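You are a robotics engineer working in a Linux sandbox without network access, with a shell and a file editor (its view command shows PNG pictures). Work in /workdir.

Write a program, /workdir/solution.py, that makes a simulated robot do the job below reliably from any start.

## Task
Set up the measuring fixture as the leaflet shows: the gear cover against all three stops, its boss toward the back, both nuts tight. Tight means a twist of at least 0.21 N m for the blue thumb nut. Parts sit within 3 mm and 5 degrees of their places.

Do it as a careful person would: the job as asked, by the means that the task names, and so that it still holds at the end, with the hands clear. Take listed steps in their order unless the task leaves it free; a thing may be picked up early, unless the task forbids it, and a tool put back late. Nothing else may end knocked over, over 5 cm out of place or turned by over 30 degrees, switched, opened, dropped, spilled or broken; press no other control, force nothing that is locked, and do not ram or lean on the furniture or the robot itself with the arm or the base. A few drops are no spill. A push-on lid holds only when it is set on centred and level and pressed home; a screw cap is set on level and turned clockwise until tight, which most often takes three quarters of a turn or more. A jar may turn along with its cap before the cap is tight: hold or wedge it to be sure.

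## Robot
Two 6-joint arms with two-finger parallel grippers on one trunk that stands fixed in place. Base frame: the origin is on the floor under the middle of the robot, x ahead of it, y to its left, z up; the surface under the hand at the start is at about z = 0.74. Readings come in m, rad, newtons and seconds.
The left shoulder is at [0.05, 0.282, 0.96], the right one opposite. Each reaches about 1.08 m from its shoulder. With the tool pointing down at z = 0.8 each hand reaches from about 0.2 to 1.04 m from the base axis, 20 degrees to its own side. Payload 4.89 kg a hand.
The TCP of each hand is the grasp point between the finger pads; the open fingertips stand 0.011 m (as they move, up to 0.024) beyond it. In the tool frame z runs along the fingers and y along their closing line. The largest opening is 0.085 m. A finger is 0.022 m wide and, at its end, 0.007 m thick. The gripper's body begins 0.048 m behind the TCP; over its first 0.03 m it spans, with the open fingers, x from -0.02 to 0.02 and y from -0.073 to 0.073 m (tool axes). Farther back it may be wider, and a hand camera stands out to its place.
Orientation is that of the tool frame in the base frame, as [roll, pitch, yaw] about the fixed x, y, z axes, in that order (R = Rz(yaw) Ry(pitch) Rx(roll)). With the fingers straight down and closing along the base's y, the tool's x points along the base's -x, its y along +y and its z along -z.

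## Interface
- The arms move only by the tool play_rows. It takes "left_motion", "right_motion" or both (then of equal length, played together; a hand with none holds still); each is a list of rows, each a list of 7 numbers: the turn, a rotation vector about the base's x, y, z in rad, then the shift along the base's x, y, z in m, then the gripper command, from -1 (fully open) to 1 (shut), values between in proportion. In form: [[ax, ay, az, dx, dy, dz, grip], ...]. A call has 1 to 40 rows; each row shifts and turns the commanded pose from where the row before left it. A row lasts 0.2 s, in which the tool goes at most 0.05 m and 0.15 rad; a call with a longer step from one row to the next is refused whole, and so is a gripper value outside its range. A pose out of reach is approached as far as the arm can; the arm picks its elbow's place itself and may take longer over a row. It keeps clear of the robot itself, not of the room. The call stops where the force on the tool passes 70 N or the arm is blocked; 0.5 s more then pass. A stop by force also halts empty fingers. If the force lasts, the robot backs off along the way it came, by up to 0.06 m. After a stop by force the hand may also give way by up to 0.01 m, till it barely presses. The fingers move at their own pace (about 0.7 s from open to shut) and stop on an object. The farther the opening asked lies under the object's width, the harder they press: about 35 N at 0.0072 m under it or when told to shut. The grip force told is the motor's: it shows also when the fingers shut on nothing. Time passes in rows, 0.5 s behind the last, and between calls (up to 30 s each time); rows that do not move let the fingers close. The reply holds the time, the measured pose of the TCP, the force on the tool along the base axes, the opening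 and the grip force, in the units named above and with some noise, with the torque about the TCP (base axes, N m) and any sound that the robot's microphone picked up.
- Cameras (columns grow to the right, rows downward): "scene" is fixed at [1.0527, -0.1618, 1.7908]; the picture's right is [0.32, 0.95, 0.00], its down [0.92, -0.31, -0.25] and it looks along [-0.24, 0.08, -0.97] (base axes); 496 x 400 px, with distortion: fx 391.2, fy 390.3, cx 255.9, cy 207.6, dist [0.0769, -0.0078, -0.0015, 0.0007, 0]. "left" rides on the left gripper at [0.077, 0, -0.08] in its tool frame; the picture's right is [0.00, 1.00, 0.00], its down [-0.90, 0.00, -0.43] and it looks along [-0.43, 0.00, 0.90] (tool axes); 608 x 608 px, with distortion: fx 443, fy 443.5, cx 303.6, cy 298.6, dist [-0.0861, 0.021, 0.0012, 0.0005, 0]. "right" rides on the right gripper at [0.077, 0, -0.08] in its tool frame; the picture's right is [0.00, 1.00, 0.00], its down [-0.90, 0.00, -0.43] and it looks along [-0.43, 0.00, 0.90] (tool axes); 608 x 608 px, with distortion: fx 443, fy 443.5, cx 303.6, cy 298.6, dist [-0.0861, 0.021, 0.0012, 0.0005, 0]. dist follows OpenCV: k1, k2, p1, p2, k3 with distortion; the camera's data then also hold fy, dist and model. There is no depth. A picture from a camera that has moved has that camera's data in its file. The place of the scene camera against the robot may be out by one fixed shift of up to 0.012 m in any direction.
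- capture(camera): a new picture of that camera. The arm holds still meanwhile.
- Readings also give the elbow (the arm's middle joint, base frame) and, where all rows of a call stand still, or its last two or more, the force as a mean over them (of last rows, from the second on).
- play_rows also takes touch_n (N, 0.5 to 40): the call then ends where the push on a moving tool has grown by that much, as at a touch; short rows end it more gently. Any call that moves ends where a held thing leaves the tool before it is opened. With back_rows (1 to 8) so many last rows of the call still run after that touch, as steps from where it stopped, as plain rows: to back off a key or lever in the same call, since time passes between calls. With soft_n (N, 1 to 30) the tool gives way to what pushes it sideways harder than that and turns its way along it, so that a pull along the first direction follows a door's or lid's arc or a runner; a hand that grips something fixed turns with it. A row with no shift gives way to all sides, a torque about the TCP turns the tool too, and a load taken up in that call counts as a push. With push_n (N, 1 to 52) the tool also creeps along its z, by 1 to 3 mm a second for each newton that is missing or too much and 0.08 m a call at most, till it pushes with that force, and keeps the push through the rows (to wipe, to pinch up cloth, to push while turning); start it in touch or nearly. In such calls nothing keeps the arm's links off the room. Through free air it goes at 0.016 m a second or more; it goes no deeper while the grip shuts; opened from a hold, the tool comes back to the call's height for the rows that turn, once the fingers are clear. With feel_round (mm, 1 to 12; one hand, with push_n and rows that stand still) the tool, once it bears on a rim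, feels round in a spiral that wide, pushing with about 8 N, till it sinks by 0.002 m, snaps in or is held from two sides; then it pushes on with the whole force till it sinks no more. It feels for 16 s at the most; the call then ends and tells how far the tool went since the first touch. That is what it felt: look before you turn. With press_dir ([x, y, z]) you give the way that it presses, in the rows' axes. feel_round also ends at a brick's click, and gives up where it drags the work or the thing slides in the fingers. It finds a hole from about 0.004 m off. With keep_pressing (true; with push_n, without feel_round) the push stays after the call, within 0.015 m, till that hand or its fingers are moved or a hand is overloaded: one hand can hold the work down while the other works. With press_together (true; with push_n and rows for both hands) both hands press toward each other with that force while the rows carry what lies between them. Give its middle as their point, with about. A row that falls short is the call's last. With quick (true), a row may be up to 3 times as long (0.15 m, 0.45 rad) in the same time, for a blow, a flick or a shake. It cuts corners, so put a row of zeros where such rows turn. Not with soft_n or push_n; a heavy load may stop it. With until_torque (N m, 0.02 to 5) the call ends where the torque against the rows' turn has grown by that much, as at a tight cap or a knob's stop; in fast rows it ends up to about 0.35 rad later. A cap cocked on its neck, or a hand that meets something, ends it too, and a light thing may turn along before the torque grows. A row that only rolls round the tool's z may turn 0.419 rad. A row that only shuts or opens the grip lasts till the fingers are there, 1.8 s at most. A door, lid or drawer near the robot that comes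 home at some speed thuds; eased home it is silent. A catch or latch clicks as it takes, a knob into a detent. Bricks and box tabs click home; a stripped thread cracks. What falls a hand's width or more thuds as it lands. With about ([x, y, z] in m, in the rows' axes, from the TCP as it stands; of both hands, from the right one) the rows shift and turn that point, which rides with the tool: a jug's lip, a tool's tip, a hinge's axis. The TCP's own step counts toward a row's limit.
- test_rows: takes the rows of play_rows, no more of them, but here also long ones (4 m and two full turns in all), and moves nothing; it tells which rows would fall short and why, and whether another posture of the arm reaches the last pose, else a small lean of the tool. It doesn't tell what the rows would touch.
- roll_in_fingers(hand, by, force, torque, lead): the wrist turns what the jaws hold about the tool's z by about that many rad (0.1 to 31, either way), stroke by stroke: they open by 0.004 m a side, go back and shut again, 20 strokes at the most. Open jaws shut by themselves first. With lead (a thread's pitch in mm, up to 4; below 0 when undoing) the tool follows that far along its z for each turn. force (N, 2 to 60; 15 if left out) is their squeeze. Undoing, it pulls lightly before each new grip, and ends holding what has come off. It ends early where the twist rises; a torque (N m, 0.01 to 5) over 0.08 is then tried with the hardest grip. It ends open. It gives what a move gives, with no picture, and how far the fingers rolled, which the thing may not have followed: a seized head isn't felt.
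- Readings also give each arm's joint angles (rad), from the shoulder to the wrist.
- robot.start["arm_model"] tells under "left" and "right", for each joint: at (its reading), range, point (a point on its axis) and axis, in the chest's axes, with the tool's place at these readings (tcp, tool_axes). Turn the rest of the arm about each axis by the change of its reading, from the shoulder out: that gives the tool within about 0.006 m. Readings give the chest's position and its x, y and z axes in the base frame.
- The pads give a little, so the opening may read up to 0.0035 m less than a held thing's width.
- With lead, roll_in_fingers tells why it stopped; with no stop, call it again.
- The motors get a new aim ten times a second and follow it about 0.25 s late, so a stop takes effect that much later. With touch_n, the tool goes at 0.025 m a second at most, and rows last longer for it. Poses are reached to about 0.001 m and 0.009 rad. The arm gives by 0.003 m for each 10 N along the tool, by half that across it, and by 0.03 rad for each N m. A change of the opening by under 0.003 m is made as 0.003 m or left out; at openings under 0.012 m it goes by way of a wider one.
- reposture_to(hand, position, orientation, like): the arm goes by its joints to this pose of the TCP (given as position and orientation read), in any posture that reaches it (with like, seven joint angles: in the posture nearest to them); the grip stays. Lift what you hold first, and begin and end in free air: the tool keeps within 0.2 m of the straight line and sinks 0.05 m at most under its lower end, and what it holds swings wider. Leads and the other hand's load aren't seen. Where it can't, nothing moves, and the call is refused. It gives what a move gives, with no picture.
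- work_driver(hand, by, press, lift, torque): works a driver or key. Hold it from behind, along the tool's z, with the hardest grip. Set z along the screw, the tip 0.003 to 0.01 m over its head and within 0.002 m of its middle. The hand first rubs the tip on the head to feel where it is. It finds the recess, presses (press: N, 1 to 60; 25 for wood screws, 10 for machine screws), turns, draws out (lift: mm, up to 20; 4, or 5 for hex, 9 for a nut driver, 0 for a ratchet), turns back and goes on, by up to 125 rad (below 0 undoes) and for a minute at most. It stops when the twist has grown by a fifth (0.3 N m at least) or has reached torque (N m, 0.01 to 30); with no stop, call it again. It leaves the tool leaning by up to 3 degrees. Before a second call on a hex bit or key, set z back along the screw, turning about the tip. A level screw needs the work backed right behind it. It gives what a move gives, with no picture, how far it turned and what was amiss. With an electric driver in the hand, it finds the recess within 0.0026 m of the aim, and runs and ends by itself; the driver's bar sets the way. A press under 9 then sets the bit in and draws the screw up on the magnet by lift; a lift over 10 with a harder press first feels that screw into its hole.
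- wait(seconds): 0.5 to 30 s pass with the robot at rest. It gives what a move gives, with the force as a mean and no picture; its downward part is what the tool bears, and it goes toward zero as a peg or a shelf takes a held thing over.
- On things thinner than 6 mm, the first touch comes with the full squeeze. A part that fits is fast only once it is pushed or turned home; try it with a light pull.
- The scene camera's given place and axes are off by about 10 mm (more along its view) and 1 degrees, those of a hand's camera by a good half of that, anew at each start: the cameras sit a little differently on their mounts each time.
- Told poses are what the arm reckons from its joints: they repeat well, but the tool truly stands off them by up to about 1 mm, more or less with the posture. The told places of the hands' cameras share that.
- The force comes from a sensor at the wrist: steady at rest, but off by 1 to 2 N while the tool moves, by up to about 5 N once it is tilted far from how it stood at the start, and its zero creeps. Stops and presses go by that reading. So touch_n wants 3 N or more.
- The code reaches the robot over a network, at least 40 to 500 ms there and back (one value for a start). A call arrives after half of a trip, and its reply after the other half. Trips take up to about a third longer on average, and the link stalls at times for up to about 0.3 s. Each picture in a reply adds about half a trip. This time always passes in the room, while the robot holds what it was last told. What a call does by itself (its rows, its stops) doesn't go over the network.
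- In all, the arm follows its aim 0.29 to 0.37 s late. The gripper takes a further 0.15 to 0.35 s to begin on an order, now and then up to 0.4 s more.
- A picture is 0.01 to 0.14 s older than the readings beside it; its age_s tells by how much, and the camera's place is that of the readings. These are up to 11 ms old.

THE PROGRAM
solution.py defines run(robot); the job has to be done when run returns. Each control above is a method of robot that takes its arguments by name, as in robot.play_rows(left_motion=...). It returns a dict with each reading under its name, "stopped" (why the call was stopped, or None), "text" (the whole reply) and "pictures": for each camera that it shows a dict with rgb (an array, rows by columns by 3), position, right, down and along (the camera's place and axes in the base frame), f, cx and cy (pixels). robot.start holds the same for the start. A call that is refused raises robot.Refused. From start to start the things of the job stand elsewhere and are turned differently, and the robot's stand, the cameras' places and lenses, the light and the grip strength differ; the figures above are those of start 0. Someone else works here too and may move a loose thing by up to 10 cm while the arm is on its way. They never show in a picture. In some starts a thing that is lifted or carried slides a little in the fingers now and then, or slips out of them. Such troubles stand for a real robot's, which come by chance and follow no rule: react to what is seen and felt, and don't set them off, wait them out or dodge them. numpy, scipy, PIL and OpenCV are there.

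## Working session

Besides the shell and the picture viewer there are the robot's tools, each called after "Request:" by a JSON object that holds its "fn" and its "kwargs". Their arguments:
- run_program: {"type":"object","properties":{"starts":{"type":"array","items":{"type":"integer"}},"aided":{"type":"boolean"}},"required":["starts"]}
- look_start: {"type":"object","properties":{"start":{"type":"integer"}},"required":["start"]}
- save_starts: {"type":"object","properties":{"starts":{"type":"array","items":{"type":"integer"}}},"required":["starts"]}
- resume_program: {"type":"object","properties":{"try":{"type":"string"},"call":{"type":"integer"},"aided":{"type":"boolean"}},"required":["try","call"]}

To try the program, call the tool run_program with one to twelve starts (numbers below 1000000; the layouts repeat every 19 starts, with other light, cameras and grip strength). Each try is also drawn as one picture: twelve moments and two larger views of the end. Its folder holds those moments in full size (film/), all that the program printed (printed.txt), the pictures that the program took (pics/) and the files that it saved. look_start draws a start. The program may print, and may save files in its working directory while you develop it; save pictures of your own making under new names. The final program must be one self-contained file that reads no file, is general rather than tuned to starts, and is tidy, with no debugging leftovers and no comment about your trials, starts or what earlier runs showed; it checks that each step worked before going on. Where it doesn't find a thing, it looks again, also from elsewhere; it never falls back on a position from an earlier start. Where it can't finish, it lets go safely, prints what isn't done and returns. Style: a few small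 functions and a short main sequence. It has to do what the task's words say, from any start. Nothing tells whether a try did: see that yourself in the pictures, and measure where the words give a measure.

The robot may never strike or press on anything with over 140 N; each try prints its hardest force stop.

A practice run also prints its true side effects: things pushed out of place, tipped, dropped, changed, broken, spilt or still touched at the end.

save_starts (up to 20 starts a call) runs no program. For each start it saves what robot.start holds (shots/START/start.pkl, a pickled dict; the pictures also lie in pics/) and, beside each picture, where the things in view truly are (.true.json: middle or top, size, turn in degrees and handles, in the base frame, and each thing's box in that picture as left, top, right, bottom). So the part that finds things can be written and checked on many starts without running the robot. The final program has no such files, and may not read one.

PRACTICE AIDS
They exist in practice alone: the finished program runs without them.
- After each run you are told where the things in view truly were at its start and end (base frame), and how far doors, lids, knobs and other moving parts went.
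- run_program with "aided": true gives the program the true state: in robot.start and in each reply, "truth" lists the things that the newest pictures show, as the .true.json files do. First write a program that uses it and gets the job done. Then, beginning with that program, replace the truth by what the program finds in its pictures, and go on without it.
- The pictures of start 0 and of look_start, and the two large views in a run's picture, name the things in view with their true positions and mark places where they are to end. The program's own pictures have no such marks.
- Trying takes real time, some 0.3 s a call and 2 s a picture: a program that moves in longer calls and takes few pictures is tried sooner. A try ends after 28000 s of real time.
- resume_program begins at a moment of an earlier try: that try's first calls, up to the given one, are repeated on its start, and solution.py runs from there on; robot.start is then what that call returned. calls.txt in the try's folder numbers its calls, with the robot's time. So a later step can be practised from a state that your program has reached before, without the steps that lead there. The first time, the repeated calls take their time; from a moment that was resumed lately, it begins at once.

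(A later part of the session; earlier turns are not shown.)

```bash
cd /workdir && cat dev/src/p8_act.py dev/src/p9_main.py
```

```text
# ---------------------------------------------------------------- moving a part

def pick_up(world, plan):
    """Grasp the part. Returns its frame in the tool's."""
    hand, part = plan.hand, plan.part
    hand.set_opening(plan.opening)
    world.go(hand, shifted(part.frame @ plan.hold, HOVER * Z))
    check(world, part, [world.look(hand)])
    tool = part.frame @ plan.hold
    hand.play(hand.rows([shifted(tool, (HOVER - 5) * Z), tool], 5), touch_n=6)
    short = hand.aim[:3, 3] - tool[:3, 3]
    if norm(short) < 3.5:
        hand.set_opening(0)
        if hand.holds(plan.grasp.width):
            return shifted(inv(plan.grasp.frame), -short @ tool[:3, :3] * (1, 0, 1))
    world.forget(part)
    release(hand, plan.opening)
    raise Mishap(f"the fingers did not get hold of a {part.kind.name}")


def draw_clear(world, plan, held):
    """Draw a part that lies against the leaflet's stand, or partly in it, out sideways before it is lifted."""
    hand, stand = plan.hand, world.plate @ world.leaflet
    outward = stand[:3, 1] * np.sign(stand[:3, 1] @ (plan.part.middle - stand[:3, 3]))
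    for _ in range(4):
        if gaps(moved_balls(hand.aim @ held, part_balls(plan.part.kind)), leaflet_solids(stand, 0)).min() < 5:
            dbg('draw clear')  # DEV
            hand.move(shifted(hand.aim, 15 * outward + Z), 5, touch_n=6)


def see_held(world, plan, held):
    """The held part's frame in the tool's, as the hand's camera shows it."""
    view, kind = world.look(plan.hand), plan.part.kind
    where = fit_held_clamp(view, held) if kind is CLAMP else fit_held(view, kind, held, world.solids(plan.part))
    rec('held', world, view, plan.part, view.tool @ held, where, 1)  # DEV
    dbg('held', kind.name, (inv(view.tool) @ where @ inv(held) @ frame(15 * Z))[:3, 3] - 15 * Z, np.degrees(turn_between(held, inv(view.tool) @ where)))  # DEV
    return inv(view.tool) @ where


def placing_tool(world, plan, held):
    """The tool's frame that brings the held part to its goal or, where there is no room for that, close to it."""
    kind, hand, width = plan.part.kind, plan.hand, plan.grasp.width
    hardly_slid = norm((plan.grasp.frame @ held)[:3, 3]) < 5
    for hold in (inv(held), plan.grasp.frame) if hardly_slid else (inv(held),):
        tools = plan.goal @ turned(Z, circle(24 if kind.round else 1)) @ hold
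        cost = np.minimum(*[stroke_cost(hand, shifted(tools, z * Z), width, width + RELEASE, world.solids(plan.part), [])
                            for z in (0, PEG_DROP)])
        if np.isfinite(cost.min()):
            return tools[(cost + [0.4 * norm(turn_between(hand.aim, tool)) for tool in tools]).argmin()]
    raise Mishap(f"the {kind.name} can't be put down as it is held")


def lower(world, plan, tool, held):
    """Lower the held part to its goal, feeling for the hole if it meets a rim. Returns whether it got there."""
    hand, kind = plan.hand, plan.part.kind

    def height():
        if not hand.holds(plan.grasp.width):
            raise Mishap(f"the {kind.name} slipped out")
        return hand.tool()[2, 3] - tool[2, 3]

    hand.play(hand.rows([shifted(tool, (kind.depth + 6) * Z), shifted(tool, -1.5 * Z)], 3.5), touch_n=6)
    dbg('lowered', round(height(), 1))  # DEV
    if not 5 < height() < kind.depth + 3 or kind is COVER or plan.goal[2, 2] < 0.99:
        return height() < 5
    hand.play(hand.rows([hand.aim] * 3), push_n=8, feel_round=4, press_dir=[0, 0, -1])
    hand.aim = hand.tool()
    dbg('felt', hand.aim[:3, 3] - tool[:3, 3])  # DEV
    if 2 < height() < kind.depth - 2:
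        hand.move(shifted(hand.aim, -(height() + 1) * Z), 3.5, touch_n=8)
    held = see_held(world, plan, held)
    off = inv(plan.goal) @ hand.aim @ held
    dbg('after feeling', round(height(), 1), off[:3, 3], off[:3, 2])  # DEV
    return height() < 5 and norm(off[:2, 3]) < 3 and off[2, 3] < 7 and off[2, 2] > 0.985


def put_down(world, plan, held):
    """Carry the held part to its goal, look how it sits in the fingers, and lower it there."""
    hand, kind, tries = plan.hand, plan.part.kind, 0
    above = (kind.depth + 18) * Z
    while tries < 6:
        load = moved_balls(held, part_balls(kind))
        world.go(hand, shifted(placing_tool(world, plan, held), above), [load], plan.part)
        held = see_held(world, plan, held)
        tool = placing_tool(world, plan, held)
        if norm(shifted(tool, above)[:3, 3] - hand.aim[:3, 3]) > 6 or norm(turn_between(tool, hand.aim)) > 0.1:
            tries += 1
        elif lower(world, plan, tool, held):
            return
        else:
            tries += 2
            hand.move(shifted(hand.aim, Z * (tool[2, 3] + above[2] - hand.aim[2, 3])), 15)
    raise Mishap(f"the {kind.name} does not go into its place")


def release(hand, opening):
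    hand.set_opening(opening)
    hand.move(shifted(hand.aim, HOVER * Z), 15)


def put_back(world, plan, origin, held):
    """Set a part that can't be placed down where it came from."""
    hand = plan.hand
    try:
        world.go(hand, shifted(origin, HOVER * Z), [moved_balls(held, part_balls(plan.part.kind))], plan.part)
    finally:
        if hand.holds(plan.grasp.width):
            hand.move(shifted(hand.aim, Z * (origin[2, 3] - 2 - hand.aim[2, 3])), 4, touch_n=5)
            release(hand, plan.grasp.width + RELEASE)


def carry(world, plan):
    hand, part = plan.hand, plan.part
    dbg('PLAN', part.kind.name, hand.side, round(plan.cost, 1), plan.grasp.width, plan.opening, (part.frame @ plan.hold)[:3, 2], plan.goal[:3, 3] - world.plate[:3, 3])  # DEV
    held = pick_up(world, plan)
    draw_clear(world, plan, held)
    origin, part.place = hand.aim, None
    try:
        put_down(world, plan, held)
    except Mishap:
        world.forget(part)
        if hand.holds(plan.grasp.width):
            put_back(world, plan, origin, held)
        world.last_seen = hand.aim[:3, 3]
        raise
    part.frame = plan.goal
    release(hand, plan.grasp.width + RELEASE)
    check(world, part, [world.look(hand)])


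# ---------------------------------------------------------------- pushing a part

def plan_push(world, part, spot, direction):
    """The cost, hand and tool's frame for coming down with shut fingers at a spot and pushing on from there."""
    tips = np.array([pinch(0, PAD * np.sin(tilt), tilt, 0) for tilt in (0, 0.15, 0.3, 0.45)])
    headings = turned(Z, np.arctan2(direction[1], direction[0]) + circle(8))
    tools = (frame(spot) @ headings[:, None] @ tips).reshape(-1, 4, 4)
    costs = np.array([np.maximum(stroke_cost(hand, tools, 0, 0, world.solids(), []),
                                 strain(hand, shifted(tools, 20 * direction), 0, world.solids(part)))
                      + norm(hand.aim[:3, 3] - spot) / 200 + 1 - np.abs(tools[:, :3, 1] @ direction)
                      + [0.3 * norm(turn_between(hand.aim, tool)) for tool in tools] for hand in world.hands])
    h, t = np.unravel_index(costs.argmin(), costs.shape)
    return costs.min(), world.hands[h], tools[t]


def push(world, part, spot, direction, way):
    """Push a part gently, from a spot beside it, by that way at most."""
    cost, hand, tool = plan_push(world, part, spot, direction)
    if not np.isfinite(cost):
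        raise Mishap(f"no room for pushing the {part.kind.name}")
    world.go(hand, shifted(tool, 30 * Z))
    hand.set_opening(0)
    world.look(hand)
    if not hand.move(tool, 5, touch_n=6):
        hand.move(shifted(tool, way * direction), way / 39.9, touch_n=4)
    dbg('pushed', round((hand.aim[:3, 3] - tool[:3, 3]) @ direction, 1), hand.read('force'))  # DEV
    back = hand.aim[:3, 3] + direction * min(0, direction @ (tool[:3, 3] - hand.aim[:3, 3]))
    hand.play(hand.rows(shifted(tool, back - tool[:3, 3] + np.outer((0, HOVER), Z)), 12))


# ---------------------------------------------------------------- tightening a nut

PITCH, NUT_WIDTH, STEP = 1.25, 28, 0.11
SEATED, TIGHT, FIRM = 0.15, 0.25, 0.38      # N m: the nut touches, is tight with a margin, has had enough


def plan_stroke(world, nut, axis):
    """The hand and the tool's frames for the longest clockwise stroke about the stud."""
    angles, best = -np.arange(0, 4 * np.pi, STEP), (0, None, None)
    for hand in world.hands:
        for grasp in deep_grasps(NUT_WIDTH, 44.5, (0, 8, -8, 16, -16, 24, -24, 32, -32)):
            tools = axis @ turned(Z, angles) @ grasp.frame
            free = np.isfinite(stroke_cost(hand, tools, NUT_WIDTH, NUT_WIDTH + RELEASE, world.solids(nut), []))
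            free &= Arm(hand, tools).spare > 4
            for first, last in np.flatnonzero(np.diff(np.r_[0, free, 0])).reshape(-1, 2):
                merit = (last - first) / (1 + 2 * grasp.cost) - norm(hand.aim[:3, 3] - axis[:3, 3]) / 200
                best = max(best, (merit, hand, tools[first:last]), key=lambda option: option[0])
    if best[0] < 3:
        raise Mishap("no room for turning the nut")
    lead = np.linspace(1, 0, len(best[2])) * len(best[2]) * STEP * PITCH / (2 * np.pi)
    return best[1], shifted(best[2], np.outer(lead, Z))


def twist(hand, axis):
    """The torque on the tool about the stud."""
    lever = (hand.tool()[:3, 3] - axis[:3, 3]) / 1000
    return (hand.read("torque") + np.cross(lever, hand.read("force")))[2]


def turn_rows(hand, stroke, last):
    first = np.argmin([norm(turn_between(tool, hand.aim)) for tool in stroke])
    steps = np.linspace(first, last, int(abs(last - first) + 3) // 4 + 1).round().astype(int)
    return hand.rows(stroke[steps[1:]], swing=0.445)


def regrip(hand, stroke, axis):
    """Let go of the nut and take it again at the stroke's start. Returns the twist read with open fingers."""
    rows = hand.grip_rows(NUT_WIDTH + RELEASE) + turn_rows(hand, stroke, 0) + hand.rows([stroke[0]] * 3)
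    hand.play(rows, quick=True)
    zero = twist(hand, axis)
    hand.set_opening(0)
    if not hand.holds(NUT_WIDTH - 0.5):
        raise Mishap("the nut is not between the fingers")
    return zero


def pull_tight(hand, stroke, axis):
    """Turn on bit by bit while the nut resists. Returns whether it is tight.

    Weak fingers slip round the nut's lobes, so the twist counts at its peak.
    """
    twists = []
    while len(twists) < 60 and max(twists, default=SEATED) > SEATED / 1.5:
        zero = regrip(hand, stroke, axis)
        for tool in stroke[1:16]:
            hand.move(tool)
            twists.append(twist(hand, axis) - zero)
            if max(twists) > max(TIGHT, FIRM - 0.004 * len(twists)):
                dbg('twists', round(zero, 2), hand.read('gripper_force'), np.array(twists))  # DEV
                return True
    dbg('twists', round(zero, 2), hand.read('gripper_force'), np.array(twists))  # DEV
    return False


def screw_down(hand, stroke, axis):
    """Run the nut down in quick strokes until it touches the clamp, and pull it tight."""
    for _ in range(int(50 / STEP / len(stroke)) + 2):
        regrip(hand, stroke, axis)
        touched = hand.play(turn_rows(hand, stroke, len(stroke) - 1), quick=True, until_torque=SEATED)
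        if touched: dbg('seated after', _, np.argmin([norm(turn_between(tool, hand.aim)) for tool in stroke]), len(stroke))  # DEV
        if touched and pull_tight(hand, stroke, axis):
            return
    raise Mishap("the nut does not get tight")


def tighten(world, nut):
    axis = world.plate @ frame(nut.place.frame[:3, 3] * (1, 1, 0))
    hand, stroke = plan_stroke(world, nut, axis)
    dbg('stroke', hand.side, len(stroke) * STEP, stroke[0][:3, 2])  # DEV
    hand.set_opening(NUT_WIDTH + RELEASE)
    world.go(hand, shifted(stroke[0], HOVER * Z))
    check(world, nut, [world.look(hand)])
    try:
        if hand.move(stroke[0], 5, touch_n=6):
            raise Mishap("something is in the way beside the nut")
        screw_down(hand, stroke, axis)
        nut.frame, nut.tight = axis @ frame(40 * Z), True
    finally:
        release(hand, NUT_WIDTH + RELEASE)


# ---------------------------------------------------------------- the job

@dataclass(eq=False)
class Place:
    """Where the leaflet shows a part, in the plate's frame, and how far off it may be in millimetres and radians."""
    kind: Kind
    name: str
    frame: np.ndarray
    reach: float = 4
    swing: float = np.inf


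PEG_PLACES = [Place(kind, name, frame(hole(name))) for kind, names in ((REST, RESTS), (STOP, STOPS))
              for name in names]
COVER_PLACE = Place(COVER, "the rests", frame((-3, -2.5, 18), np.pi / 2 * Z), 10, 0.12)
CLAMP_PLACES = [Place(CLAMP, name, frame(hole(name), heading * Z), 2.5, 0.045)
                for name, heading in zip(STUDS, (np.pi / 2, -np.pi / 2))]
NUT_PLACES = [Place(NUT, name, frame(hole(name) + 47.5 * Z)) for name in STUDS[::-1]]
PLACES = PEG_PLACES + [COVER_PLACE] + CLAMP_PLACES + NUT_PLACES
PATIENCE = 12       # setbacks in a row
Push = namedtuple("Push", "spot direction stops")       # the spot is in the cover's frame
SIDEWAYS, BACKWARD = Push((72, 13, 3), -Y, STOPS[:1]), Push((4, -56, 3), -X, STOPS[1:])


def is_at(world, part, place, leeway=1.0):
    off = inv(world.plate @ place.frame) @ part.frame
    return (part.kind is place.kind and norm(off[:2, 3]) < leeway * place.reach and -10 < off[2, 3] < leeway * 3
            and off[2, 2] > np.cos(leeway * 0.08) and abs(np.arctan2(off[1, 0], off[0, 0])) < leeway * place.swing)


def empty_places(world):
    return [place for place in PLACES if all(part.place is not place for part in world.parts)]


def advance(world, place):
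    """Make one move toward filling a place. Where none is found, the parts have to be looked at anew."""
    plan = next_move(world, place.kind, world.plate @ place.frame)
    if not plan or not np.isfinite(plan.cost):
        for part in world.loose([place.kind]):
            world.forget(part)
        raise Mishap(f"no {place.kind.name} can be taken up")
    carry(world, plan)


def bring(world, place):
    """Get a part to that place, unless one is there already. Returns the part."""
    for _ in range(14):
        search(world, place.kind)
        for part in world.parts:
            if part.place is not place and is_at(world, part, place):
                part.place, world.setbacks = place, 0
            if part.place is place:
                return part
        if not world.loose([place.kind]) or empty_places(world)[0] is not place or world.setbacks > PATIENCE:
            break
        try:
            advance(world, place)
        except Mishap:
            dbg('MISHAP', sys.exc_info()[1])  # DEV
            world.setbacks += 1
    raise Mishap(f"no {place.kind.name} could be brought to {place.name}")


def inspect(world):
    """Measure from above whether the placed parts are still at their places, the uppermost first."""
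    search(world, COVER)
    spot = world.at((0, 0, 20))
    views = world.look_twice(world.hand_for(spot), spot, 210)
    for part in sorted((p for p in world.parts if p.place), key=lambda p: -KINDS.index(p.kind)):
        shown = showing(world, part, views)
        if shown:
            check(world, part, shown, PLACED)
        if not is_at(world, part, part.place, 1.6):
            part.place = None
            raise Mishap(f"a {part.kind.name} has left its place")


def gap_to(world, cover, stops):
    """The widest gap between the cover and these stops."""
    heads = np.array([(*world.at(hole(name) + 24 * Z), 8) for name in stops])
    return gaps(heads, placed(cover.frame, COVER.solids), 30).max()


def seat_cover(world):
    """Lay the cover on the rests, and push it until it touches all three stops. Once clamped, it is only checked."""
    cover, clamped = bring(world, COVER_PLACE), any(part.tight for part in world.parts)
    for _ in range(4):
        dbg('gaps', np.array([gap_to(world, cover, [name]) for name in STOPS]))  # DEV
        if gap_to(world, cover, STOPS) < (1.0 if clamped else 0.4):
            return
        if clamped:
            break
        for spot, direction, stops in (SIDEWAYS, BACKWARD, SIDEWAYS):
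            gap, direction = gap_to(world, cover, stops), world.plate[:3, :3] @ direction
            push(world, cover, apply(cover.frame, np.array([spot]))[0], direction, 23 + gap)
            cover.frame = shifted(cover.frame, (gap + 0.7) * direction)
        inspect(world)
    raise Mishap("the cover does not stay against the stops")


def assemble(world):
    """Each step passes over what is done already, so the whole can be begun again after a mishap."""
    for place in PEG_PLACES:
        bring(world, place)
    inspect(world)
    seat_cover(world)
    for place in CLAMP_PLACES:
        bring(world, place)
    nuts = [bring(world, place) for place in NUT_PLACES]
    inspect(world)
    seat_cover(world)
    for nut in nuts:
        if not nut.tight:
            tighten(world, nut)
    inspect(world)
    seat_cover(world)


def persist(step, world, tries):
    for left in reversed(range(tries)):
        try:
            return step(world)
        except Mishap:
            dbg('RESTART', sys.exc_info()[1])  # DEV
            world.setbacks += 1
            if not left or world.setbacks > PATIENCE:
                raise


def undone(world):
    slack = [part.place for part in world.parts if part.kind is NUT and part.place and not part.tight]
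    return ", ".join(f"{place.kind.name} at {place.name}" for place in empty_places(world) + slack)


def run(robot):
    world = World(robot)
    try:
        persist(find_workplace, world, 3)
        persist(survey, world, 2)
        persist(assemble, world, 5)
    except Mishap as mishap:
        print(f"Not finished: {mishap}. Not done: {undone(world) or 'the last check'}.")
    with suppress(Mishap):
        if world.plate is not None:
            world.park(world.hands)
```

```bash
cd /workdir && cat dev/src/p6_world.py dev/src/p7_plan.py
```

```text
# ---------------------------------------------------------------- the workplace

class World:
    """Both hands and all that is known of the plate, the leaflet and the parts."""

    def __init__(self, robot):
        self.robot = robot
        self.hands = [Hand(robot, "right"), Hand(robot, "left")]
        self.plate = self.leaflet = self.last_seen = None
        self.parts, self.doubt = [], 45
        self.setbacks, self.chance = 0, np.random.default_rng(0)

    def solids(self, without=None):
        found = placed(self.plate, KIT + leaflet_solids(self.leaflet, self.doubt))
        return found + [s for part in self.parts if part is not without for s in placed(part.frame, part.kind.solids)]

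    def at(self, place):
        return apply(self.plate, np.array([place], float))[0]

    def missing(self, kind):
        return kind.count - sum(part.kind is kind for part in self.parts)

    def loose(self, kinds=KINDS):
        return [part for part in self.parts if part.kind in kinds and not part.place]

    def forget(self, part):
        self.parts.remove(part)
        self.last_seen = part.middle

    def hand_for(self, spot):
        return min(self.hands, key=lambda h: norm(h.shoulder - spot) + 0.4 * norm(h.aim[:3, 3] - spot))

    def park(self, hands):
        for hand in hands:
            if norm(hand.aim[:3, 3] - hand.home[:3, 3]) > 20:
                hand.travel(hand.home, self.solids())

    def go(self, hand, target, load=(), without=None):
        self.park([other for other in self.hands if other is not hand])
        hand.travel(target, self.solids(without), load)

    def look(self, hand):
        """Take a picture and, once the plate is measured, tie the hand's pose to it."""
        view = hand.capture()
        if not self.doubt:
            tie_to_holes(view, self.plate)
        hand.bias += view.tool[:3, 3] - hand.tool()[:3, 3]
        hand.aim = view.tool
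        return view

    def look_at(self, hand, spot, offset, twist=0):
        """Look at a spot from about that offset, turning the hand by about that twist on the way."""
        inward = unit((hand.shoulder - spot) * (1, 1, 0))
        eyes = spot + offset + np.outer([0, 50, 100, 160, 220], inward)
        tools = np.concatenate([frame(eye, aligning(Z, spot - eye)) @ turned(Z, circle(24)) for eye in eyes])
        tools = tools @ inv(CAMERA_MOUNT)
        rolls = Arm(hand, np.concatenate([tools, [hand.aim]])).roll
        cost = (strain(hand, tools, WIDEST, self.solids()) + np.repeat(np.arange(len(eyes)), 24)
                + 2 * np.abs(np.abs(rolls[:-1] - rolls[-1]) - twist))
        if not np.isfinite(cost.min()):
            return []
        self.go(hand, tools[cost.argmin()])
        if hand.grip > -1:
            hand.set_opening(WIDEST)
        return [self.look(hand)]

    def look_twice(self, hand, spot, height=350):
        """Two pictures of a spot, one from either side; after setbacks, from other sides."""
        angle = self.chance.normal(0, 0.25 * self.setbacks)
        side = np.array([np.sin(angle), np.cos(angle), 0]) * np.copysign(90, hand.aim[1, 3] - spot[1])
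        return [view for s in (side, -side) for view in self.look_at(hand, spot, s + (-30, 0, height))]


def find_workplace(world):
    """Lift the hands clear, and find the plate and the leaflet in the scene camera's picture."""
    for hand in world.hands:
        hand.play(hand.rows([shifted(hand.aim, Z * max(0, hand.home[2, 3] - hand.aim[2, 3])), hand.home]))
    for _ in range(3):
        view = View(world.robot.capture(camera="scene")["pictures"]["scene"])
        world.plate = find_plate(view, frame((800, 0, PLATE_Z)), 300, 0.5)
        if world.plate is not None:
            before_plate = world.plate @ frame((-180, 0, TABLE_Z - PLATE_Z))
            world.leaflet = inv(world.plate) @ find_leaflet([view], before_plate, (80, 220), 5, 0.2)
            return
    raise Mishap("the plate is not in view")


PLATE_VIEWS = ((-40, 0, 330), 0), ((0, -80, 230), 1.4), ((80, 30, 230), 1.4), ((-80, 40, 220), 1.4)
KIT_SPOTS = [(-90, -250), (80, -250)], [(-20, 270)]
SEARCH_SPOTS = [(x, y, -10) for x in (-130, 30, 190) for y in (-450, -250, 0, 250, 450)]


def survey(world):
    """Measure the plate and the hands' cameras against each other, and find the leaflet and the parts."""
    views = []
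    for hand, spots in zip(world.hands, KIT_SPOTS):
        for offset, twist in PLATE_VIEWS:
            for view in world.look_at(hand, world.at((0, 0, 0)), offset, twist):
                views.append(view)
                seen = find_plate(view, world.plate, 60, 0.05)
                if seen is not None:
                    view.holes = find_holes(view, seen)
                    world.plate, world.doubt = calibrate(views, world.plate, world.hands), 18
        for x, y in spots:
            views += world.look_twice(hand, world.at((x, y, -10)))
    for view in views:
        view.holes = find_holes(view, world.plate)
    world.plate, world.doubt = calibrate(views, world.plate, world.hands), 0
    for view in views:
        tie_to_holes(view, world.plate)
    world.leaflet = inv(world.plate) @ find_leaflet(views, world.plate @ world.leaflet, (26, 14), 2, 0.04)
    take_stock(world, views)


def ground_gap(world, kind, where):
    """How far a part is above the kit; a shank that stands in a hole doesn't count."""
    where = inv(world.plate) @ where
    in_hole = where[2, 2] > 0.95 and norm(np.vstack([HOLES, RACK_HOLES]) - where[:3, 3], axis=1).min() < 5
    points = apply(where, np.vstack([corners(solid) for solid in (kind.body if in_hole else kind.solids)]))
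    beyond = np.array([np.abs(points - solid.frame[:3, 3]) - solid.half for solid in KIT if not solid.round])
    tops = np.array([[solid.frame[2, 3] + solid.half[2]] for solid in KIT if not solid.round])
    return (points[:, 2] - tops)[(beyond[..., :2] < -2.5).all(-1)].min(initial=np.inf)


def settled(world, kind, where):
    """The frame in which a part seen there rests on the kit; None if it would be sunk into it."""
    for option in (where, where @ kind.twin) if kind.round else (where,):
        gap = ground_gap(world, kind, option)
        if abs(gap) < 3:
            return shifted(option, -gap * Z)
    return where if ground_gap(world, kind, where) > -6 else None


def showing(world, part, views):
    """The views that show at least half of a part's outline."""
    def points(view, blockers):
        return len(outline(view, part.kind.pieces, part.frame, blockers)[0])

    return [view for view in views if points(view, world.solids(part)) > max(15, points(view, []) / 2)]


def take_stock(world, views):
    """Forget the loose parts that these pictures show to be gone, and find those that are missing."""
    for part in world.loose():
        shown = showing(world, part, views)
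        if shown and refine(part.kind, part.frame, shown, world.solids(part), STEADY)[1] < 0.4:
            world.forget(part)
    for kind in KINDS:
        for part in find_parts(kind, world.missing(kind), views, world.parts, world.solids()):
            dbg('found', kind.name, part.middle - world.plate[:3, 3], part.frame[:3, 2], round(part.fit[0], 2), part.fit[1], round(ground_gap(world, kind, part.frame), 1))  # DEV
            part.frame = settled(world, kind, part.frame)
            if part.frame is not None:
                world.parts.append(part)


def search(world, kind):
    """Look for missing parts where one was last seen; for those of this kind, from there outward."""
    last = world.at((0, -250, 0)) if world.last_seen is None else world.last_seen
    spots = sorted((world.at(spot) for spot in SEARCH_SPOTS), key=lambda spot: norm(spot - last))
    views, wanted = [], KINDS
    for spot in [np.append(last[:2], PLATE_Z - 10), *spots]:
        if not any(map(world.missing, wanted)):
            return
        views, wanted = views[-4:] + world.look_twice(world.hand_for(spot), spot, 300), [kind]
        take_stock(world, views)


def check(world, part, views, slack=STEADY):
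    """Correct a part's frame by close pictures. It is a mishap if it isn't there, or lies the other way round."""
    kind, blockers = part.kind, world.solids(part)
    where, fit = refine(kind, part.frame, views, blockers, slack)
    rec('check', world, views[0], part, part.frame, where, fit)  # DEV
    dbg('check', kind.name, round(fit, 2), len(views), where[:3, 3] - part.frame[:3, 3], np.degrees(turn_between(part.frame, where)))  # DEV
    if fit < 0.4:
        world.forget(part)
        raise Mishap(f"a {kind.name} is not where it was")
    part.frame = where
    if kind.shank and not part.place:
        as_known, reverse = (mark_shown(kind, w, views, blockers) for w in (where, where @ kind.twin))
        if reverse > as_known + 1.6:
            part.frame = where @ kind.twin
            raise Mishap(f"a {kind.name} lies the other way round")


# ---------------------------------------------------------------- planning

Plan = namedtuple("Plan", "cost part hand grasp hold opening goal")
HOVER, RELEASE, PEG_DROP, REGRASP = 45, 8, 4, 8
SKEWS = np.array([(0, 0, 0)] + [(size * np.cos(a), 0, size * np.sin(a)) for size in (0.2, 0.4, 0.6) for a in circle(8)])


def stroke_cost(hand, tools, width, opening, others, own):
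    """The worst strain in coming down on a part with open fingers, and in shutting them."""
    cost = np.zeros(len(tools))
    for height, gap, solids in [(0, width, others)] + [(h, opening, others + own) for h in (0, HOVER, 10, 24)]:
        free = np.isfinite(cost)
        if free.any():
            cost[free] = np.maximum(cost[free], strain(hand, shifted(tools[free], height * Z), gap, solids))
    return cost


def tool_choices(kind, where):
    """The tool's frames by grasp and by turn about a round part's axis."""
    turns = turned(Z, circle(24 if kind.round else 1))
    return where @ turns @ np.array([grasp.frame for grasp in kind.grasps])[:, None]


def grasp_costs(world, part, where, tools, clearance):
    """The costs by hand, grasp and choice of the tool's frame, with the part in that frame."""
    widths = np.array([grasp.width for grasp in part.kind.grasps])
    others, own = world.solids(part), placed(where, part.kind.solids)
    costs = np.zeros((len(world.hands), *tools.shape[:2]))
    for width in set(widths):
        for cost, hand in zip(costs, world.hands):
            row, opening = tools[widths == width].reshape(-1, 4, 4), min(WIDEST, width + clearance)
            cost[widths == width] = stroke_cost(hand, row, width, opening, others, own).reshape(-1, tools.shape[1])
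    return costs


def place_costs(world, part, goals):
    """The costs by goal, hand and grasp. An upright peg may be let go just above its seat."""
    goals = [shifted(goal, Z * PEG_DROP * (bool(part.kind.shank) and goal[2, 2] > 0.9)) for goal in goals]
    return np.array([grasp_costs(world, part, g, tool_choices(part.kind, g), RELEASE).min(-1) for g in goals])


def plan_pick(world, part, goals, onward, thorough):
    """The cheapest way to take a part up, given what each grasp costs from there on, by goal and hand.

    Askew fingers turn a clamp as they shut. After setbacks, chance leads to other grasps.
    """
    tools, clearances = tool_choices(part.kind, part.frame), (14, 8)
    extra = np.array([[grasp.cost] for grasp in part.kind.grasps])
    if thorough and part.kind is CLAMP:
        tools, clearances = tools @ frame(18 * Z, SKEWS) @ frame(-18 * Z), (14, 8, 30)
        extra = extra + np.outer([max(grasp.width, 22) for grasp in CLAMP.grasps], norm(SKEWS, axis=1))
    picks = np.stack([grasp_costs(world, part, part.frame, tools, c) + extra for c in clearances], -1)
    total = onward + picks.min((2, 3)) + world.chance.uniform(0, 3 * world.setbacks, picks.shape[:2])
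    p, h, g = np.unravel_index(total.argmin(), total.shape)
    t, c = np.unravel_index(picks[h, g].argmin(), picks[h, g].shape)
    grasp = part.kind.grasps[g]
    return Plan(total.min(), part, world.hands[h], grasp, inv(part.frame) @ tools[g, t],
                min(WIDEST, grasp.width + clearances[c]), goals[p])


def spare_places(world, part):
    """Free places for setting the part down: its spare seats, and roomy spots in both hands' reach."""
    kind, others = part.kind, world.solids(part)
    places = [p for p in (world.plate @ seat for seat in kind.seats)
              if gaps(moved_balls(p, part_balls(kind)), others[len(KIT):]).min() > 6]
    spots = apply(world.plate, grid(range(-120, 121, 10), range(-320, 321, 10)).reshape(-1, 3) + BOARD_Z * Z)
    room = gaps(np.c_[spots, np.full(len(spots), kind.radius)], others[2:], 40)
    merit = np.where(room > 4, room, -1e3) - np.max([norm(spots - h.shoulder, axis=1) for h in world.hands], 0) / 8
    for _ in range(7):
        spot = spots[merit.argmax()]
        for posture in kind.stable:
            posture = posture @ frame(-kind.middle)
            lowest = apply(posture, np.vstack(kind.pieces))[:, 2].min()
            headings = circle(1 if kind.round and posture[2, 2] > 0.99 else 8)
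            places += [frame(spot - lowest * Z, angle * Z) @ posture for angle in headings]
        merit[(norm(spots - spot, axis=1) < 110) | (room <= 4)] = -np.inf
        if not np.isfinite(merit.max()):
            break
    return places


def plan_move(world, part, goal, thorough):
    """The best next move of a part toward its goal: straight there or, if thorough, by way of spare places."""
    goals = [goal] + (spare_places(world, part) if thorough else [])
    costs = place_costs(world, part, goals)
    onward, regrasp = costs[:1], REGRASP + np.array([grasp.cost for grasp in part.kind.grasps])
    for _ in range(3):
        from_spare = (costs[1:] + regrasp + onward.min(0)).min((1, 2), keepdims=True)
        onward = np.concatenate([costs[:1], costs[1:] + from_spare])
    return plan_pick(world, part, goals, onward, thorough)


def in_the_way(world, part, where):
    """The loose parts, and those placed after this one, that it would meet in rising from that frame."""
    balls = moved_balls(shifted(where, np.outer(range(4, HOVER, 6), Z)), part_balls(part.kind))
    others = [other for other in world.parts if not other.place or KINDS.index(other.kind) > KINDS.index(part.kind)]
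    return [other for other in others
            if other is not part and gaps(balls, placed(other.frame, other.kind.solids)).min() < -4]


def plan_aside(world, parts):
    """Take the uppermost of these parts, or what lies on that, to a spare place."""
    part = max(parts, key=lambda p: p.middle[2])
    above = [other for other in in_the_way(world, part, part.frame) if other.middle[2] > part.middle[2]]
    if above:
        return plan_aside(world, above)
    if part.tight:
        raise Mishap("a tight nut is in the way")
    goals = spare_places(world, part)
    return plan_pick(world, part, goals, place_costs(world, part, goals), True)


def on_plate(world, part):
    return (np.abs(apply(inv(world.plate), part.middle[None])[0, :2]) < (68, 110)).all()


def next_move(world, kind, goal):
    """The next move for getting a part of that kind to the goal; it may be one that makes room."""
    loose = world.loose([kind])
    loose = [part for part in loose if on_plate(world, part)] or loose
    for thorough, limit in ((False, 2 * REGRASP), (True, np.inf)):
        plan = min((plan_move(world, part, goal, thorough) for part in loose), key=lambda p: p.cost, default=None)
        if plan and plan.cost < limit:
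            others = in_the_way(world, plan.part, plan.part.frame) + in_the_way(world, plan.part, plan.goal)
            return plan_aside(world, others) if others else plan
    wanted = [goal[:3, 3]] + [part.middle for part in loose]
    near = [other for other in world.loose() if other not in loose
            and norm(wanted - other.middle, axis=1).min() < kind.radius + other.kind.radius + 25]
    return plan_aside(world, near) if near and loose else None
```

```bash
cd /workdir && cat dev/src/p1_base.py dev/src/p3_kinds.py
```

```text
"""Set up the measuring fixture: rests, stops, gear cover, strap clamps, thumb nuts.

Lengths are in millimetres and angles in radians. A frame is a 4 x 4 matrix.
"""
from collections import namedtuple
from contextlib import suppress
from dataclasses import dataclass, field

import sys  # DEV
import cv2
import numpy as np
from numpy.linalg import inv, norm
from scipy.optimize import least_squares
from scipy.spatial.transform import Rotation

RESTS, STOPS, STUDS = ("B3", "B5", "C4"), ("C2", "D3", "D5"), ("B2", "B6")
TABLE_Z = 740.0
PLATE_Z = TABLE_Z + 24


class Mishap(Exception):
    """A step went otherwise than planned; it may be tried again."""


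# ---------------------------------------------------------------- frames and solids

X, Y, Z = np.eye(3)
Solid = namedtuple("Solid", "frame half round")


def frame(place=(0, 0, 0), turn=(0, 0, 0)):
    """One frame, or an array of them, from places and rotation vectors."""
    place, turn = np.broadcast_arrays(place, turn)
    result = np.tile(np.eye(4), place.shape[:-1] + (1, 1))
    result[..., :3, :3] = Rotation.from_rotvec(np.array(turn).reshape(-1, 3)).as_matrix().reshape(*turn.shape, 3)
    result[..., :3, 3] = place
    return result


def turned(axis, angle):
    return frame(turn=np.multiply.outer(angle, axis))


def shifted(frames, by):
    return frame(by) @ frames


def apply(frames, points):
    return points @ frames[..., :3, :3].swapaxes(-1, -2) + frames[..., None, :3, 3]


def turn_between(a, b):
    return Rotation.from_matrix(b[:3, :3] @ a[:3, :3].T).as_rotvec()


def aligning(a, b):
    """The shortest turn that takes direction a to direction b."""
    axis = np.cross(a, b)
    return unit(axis) * np.arctan2(norm(axis), np.dot(a, b))


def unit(vectors):
    return vectors / (norm(vectors, axis=-1, keepdims=True) + 1e-9)


def circle(count):
    return np.arange(count) * 2 * np.pi / count


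def box(low, high):
    return Solid(frame(np.add(low, high) / 2), np.subtract(high, low) / 2, False)


def drum(radius, bottom, top, x=0, y=0):
    return box((x - radius, y - radius, bottom), (x + radius, y + radius, top))._replace(round=True)


def placed(where, solids):
    return [solid._replace(frame=where @ solid.frame) for solid in solids]


def corners(solid):
    """Points whose convex hull is the solid; drums have bevelled rims."""
    if not solid.round:
        signs = np.array([(i, j, k) for i in (-1, 1) for j in (-1, 1) for k in (-1, 1)])
        return apply(solid.frame, signs * solid.half)
    radius, _, half = solid.half
    rims = [(radius - 0.8, half), (radius, half - 0.8), (radius, 0.8 - half), (radius - 0.8, -half)]
    points = [(r * np.cos(a), r * np.sin(a), z) for r, z in rims for a in circle(32)]
    return apply(solid.frame, np.array(points))


def gaps(balls, solids, horizon=10):
    """The gap, up to the horizon, between each ball (x, y, z, radius) and the nearest solid."""
    flat = balls.reshape(-1, 4)
    result = np.full(len(flat), float(horizon))
    low, high = (flat[:, :3] - flat[:, 3:]).T.copy(), (flat[:, :3] + flat[:, 3:]).T.copy()
    for solid in solids:
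        middle, span = solid.frame[:3, 3:], np.abs(solid.frame[:3, :3]) @ solid.half[:, None] + horizon
        near = np.flatnonzero(((low < middle + span) & (high > middle - span)).all(0))
        local = np.abs((flat[near, :3] - middle.T) @ solid.frame[:3, :3])
        if solid.round:
            local[:, 0], local[:, 1] = np.hypot(local[:, 0], local[:, 1]), 0
        over = local - solid.half
        gap = norm(np.maximum(over, 0), axis=1) + np.minimum(over.max(1), 0) - flat[near, 3]
        result[near] = np.minimum(result[near], gap)
    return result.reshape(balls.shape[:-1])


def hidden(eye, points, solids):
    """Which points have the bounding box of a solid between them and the eye."""
    if not solids:
        return np.zeros(len(points), bool)
    local = apply(inv([solid.frame for solid in solids]), np.vstack([eye, points]))
    half = np.array([solid.half for solid in solids])[:, None]
    start, run = local[:, :1], local[:, 1:] - local[:, :1] + 1e-9
    near, far = (-half - start) / run, (half - start) / run
    enter, leave = np.minimum(near, far).max(2), np.maximum(near, far).min(2)
    return ((enter < leave) & (leave > 0) & ((1 - enter) * norm(run, axis=2) > 2.5)).any(0)


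# ---------------------------------------------------------------- the kit, in the plate's frame

def hole(name):
    return np.array([45.0 - 30 * "ABCD".index(name[0]), 30.0 * (int(name[1]) - 4), 0])


HOLES = np.array([hole(r + c) for r in "ABCD" for c in "1234567" if r + c not in STUDS])
RACK_HOLES = np.array([(x, y, -2.0) for x in (-90, -20) for y in (-290, -235, -180)])
BLOCKS = np.array([(75.0, -148, 14), (75.0, -248, 14)])
BOARD_Z = -16
KIT = [
    box((-900, -900, -100), (900, 900, TABLE_Z - PLATE_Z)),
    box((-160, -360, -24), (160, 360, BOARD_Z)),
    box((-68, -110, BOARD_Z), (68, 110, 0)),
    *[drum(4, 0, 60, *hole(name)[:2]) for name in STUDS],
    *[box((x - 14, -315, BOARD_Z), (x + 14, -155, -2)) for x in (-90, -20)],
    *[box((x - 14, y - 10, BOARD_Z), (x + 14, y + 10, z)) for x, y, z in BLOCKS],
]
LEAFLET_WIDTH, LEAFLET_DEPTH, LEAFLET_RIDGE = 420, 193, np.array([-152.0, 0, 263])


# ---------------------------------------------------------------- the parts and how they can be held

DOWN = turned(Y, np.pi)
PAD = 11
Grasp = namedtuple("Grasp", "frame width cost")


def tip_reach(opening):
    """How far the fingertips stand beyond the tool's point."""
    return np.sqrt(57.15 ** 2 - (opening / 2 - 4.9) ** 2) - 32


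def pinch(x, z, tilt, width):
    """The tool with its fingertips at (x, 0, z), closing along y and tilted about y."""
    return frame((x, 0, z), (np.pi - tilt) * Y) @ frame(-tip_reach(width) * Z)


def both_ways(grasps):
    return [grasp._replace(frame=grasp.frame @ flip) for grasp in grasps for flip in turned(Z, [0, np.pi])]


def moved(grasps, frames, cost=0):
    return [Grasp(where @ grasp.frame, grasp.width, grasp.cost + cost) for where in frames for grasp in grasps]


def deep_grasps(width, floor, tilts):
    """Grasps from above, with the pads' lowest corner at the floor."""
    return [Grasp(pinch(6 * np.sin(t), floor + PAD * abs(np.sin(t)), t, width), width, 0.6 * abs(t))
            for t in np.radians(tilts)]


def side_grasps(width, floor, side, slants):
    """Slanted grasps that also end at that side, so they clear the ground under a part that lies."""
    return [Grasp(pinch(side - PAD * np.cos(t), floor + PAD * np.sin(t), t, width), width, 2)
            for t in np.radians(slants)]


def round_grasps(width, bottom, top, floor):
    """From above; slanted, to set it upright; and from either end or by its ends, to move it as it lies."""
    upright = side_grasps(width, floor - 3.5, width / 2 - 2, (25, 35, 45, 55, 65))
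    lying = [g for z in range(-10, top - 11, 6) for g in side_grasps(width, z, width / 2 - 2, (60, 75, 90))]
    lying += moved(lying + upright[2:], [frame(top * Z, np.pi * X)])
    ends = moved(deep_grasps(top - bottom, -6, (-30, 0, 30)), [frame((top + bottom) / 2 * Z, np.pi / 2 * X)], 4)
    return deep_grasps(width, floor, range(-40, 41, 10)) + both_ways(upright + moved(lying, [frame()], 1.5) + ends)


def clamp_grasps():
    """Across its width or, for one on its side, by its length or thickness; best with its hole in sight."""
    def across(x, z, tilts, cost):
        return [Grasp(pinch(x + 9 * np.sin(t), z - 9 * np.cos(t), t, 22), 22, cost) for t in np.radians(tilts)]

    def slant(grasp):
        return 1 - unit((grasp.frame @ CAMERA_MOUNT)[:3, 3] - 35 * Z)[2] ** 2

    above, below, sides = range(-90, 91, 15), range(60, 301, 15), turned(X, [np.pi / 2, -np.pi / 2])
    wide = across(-12, 35, above, 0) + across(-25, 33, above, 2.5) + across(14, 39, above, 4.5)
    wide += across(-23, 24, below, 3.5)
    ends = moved(side_grasps(72, 19, 8.5, (35, 45, 55, 70, 90)), frame(-2 * X, np.outer([1, -1], np.pi / 2 * Z)), 1)
    thin = moved(deep_grasps(10, -8, range(-40, 41, 20)), frame((16, 0, 35)) @ sides, 4)
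    thin += moved(deep_grasps(16, -8, range(-40, 41, 20)), frame((-30, 0, 12)) @ sides @ turned(Z, np.pi / 2), 4)
    return [grasp._replace(cost=grasp.cost + 4 * slant(grasp)) for grasp in both_ways(wide + ends + thin)]


def clamp_creases():
    """The clamp's edges and the rims of its hole, as short strokes."""
    profile = np.array([(-38, 0, 0), (-22.5, 0, 0), (-22.5, 0, 30), (33.5, 0, 30), (33.5, 0, 39.5), (-38, 0, 39.5)])
    profile, side = profile + (0.25, 0, 0.25), 10.75 * Y
    lines = [(p - side, p + side) for p in profile]
    lines += [(p + s, q + s) for p, q in zip(profile, np.roll(profile, 1, 0)) for s in (-side, side)]
    chains = [np.linspace(a, b, int(norm(b - a))) for a, b in lines]
    chains += [np.array([(5.1 * np.cos(a), 5.1 * np.sin(a), z) for a in circle(32)]) for z in (30, 40)]
    return np.concatenate([np.stack([chain[:-1], chain[1:]], 1) for chain in chains])


def ratio(a, b):
    return (a - b) / (a + b + 20)


def redness(r, g, b):
    return (ratio(r, g) - ratio(g, b).clip(0) - 0.04) / 0.3


def yellowness(r, g, b):
    return (ratio(g, b) - np.abs(ratio(r, g)) - 0.07) / 0.16


def tealness(r, g, b):
    return (np.minimum(ratio(g, r), 0.3 + 2 * ratio(g, b)) - 0.04) / 0.24


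def blueness(r, g, b):
    return (ratio(b, g) - 0.05) / 0.18


def blackness(r, g, b):
    return (110 - np.maximum(r, np.maximum(g, b))) / 70


@dataclass(eq=False)
class Kind:
    name: str
    count: int
    colour: object      # about 1 on the part and 0 off it, from red, green and blue
    body: list          # the solids that have this colour
    grasps: list
    postures: list      # the ways it may lie, apart from its heading; the first is the likeliest
    stable: list        # the ways it may be laid on the board
    depth: float        # how far it goes into or over something at its place
    seats: list = field(default_factory=list)       # spare places where it stays upright
    shank: list = field(default_factory=list)
    round: bool = False
    twin: object = None         # a move that leaves its coloured outline as it is,
    mark: object = None         # and a solid whose edges tell the two apart

    def __post_init__(self):
        self.solids = self.body + self.shank
        self.pieces = [corners(solid) for solid in self.body]
        points = np.vstack(self.pieces)
        self.middle = (points.min(0) + points.max(0)) / 2
        self.radius = norm(points - self.middle, axis=1).max()


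def peg(name, colour, height):
    shank = drum(3.75, -12, 0)
    return Kind(name, 3, colour, [drum(8, 0, height)], round_grasps(16, -12, height, height - 15),
                turned(Y, [0, 1.0, np.pi / 2]), turned(Y, [np.pi / 2]), 12, frame(RACK_HOLES), [shank],
                round=True, twin=frame(height * Z, np.pi * X), mark=shank)


REST, STOP = peg("rest peg", yellowness, 18), peg("stop peg", redness, 30)
COVER = Kind("gear cover", 1, tealness, [box((-48, -32, 0), (48, 32, 12)), drum(16, 12, 28, 4, 12)],
             moved(deep_grasps(32, 15, range(-30, 31, 15)), frame((4, 12, 0), np.outer(circle(24), Z))),
             turned(Y, [0, 0.1]), [frame()], 42, twin=turned(Z, np.pi), mark=drum(9.5, 27, 29, 4, 12))
CLAMP_LYING, CREASES = [*turned(Y, [0.49, -np.pi / 2]), *turned(X, circle(4)[1:])], clamp_creases()
CLAMP = Kind("strap clamp", 2, blackness, [box((-38, -11, 30), (34, 11, 40)), box((-38, -11, 0), (-22, 11, 30))],
             clamp_grasps(), [frame(), *CLAMP_LYING], CLAMP_LYING, 30,
             [frame(block, angle * Z) @ frame((-12, 0, -30)) for block in BLOCKS for angle in circle(8)])
NUT = Kind("thumb nut", 2, blueness, [drum(13.6, 4, 17), drum(10, 0, 4)], round_grasps(28, 0, 17, 4),
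           turned(Y, [0, np.pi / 2, np.pi]), [frame(), turned(Y, np.pi / 2)], 12.5,
           round=True, twin=frame(21 * Z, np.pi * X))
KINDS = REST, STOP, COVER, CLAMP, NUT


@dataclass(eq=False)
class Part:
    kind: Kind
    frame: np.ndarray
    place: object = None        # the place in the fixture that it has taken
    tight: bool = False

    @property
    def middle(self):
        return apply(self.frame, self.kind.middle[None])[0]
```

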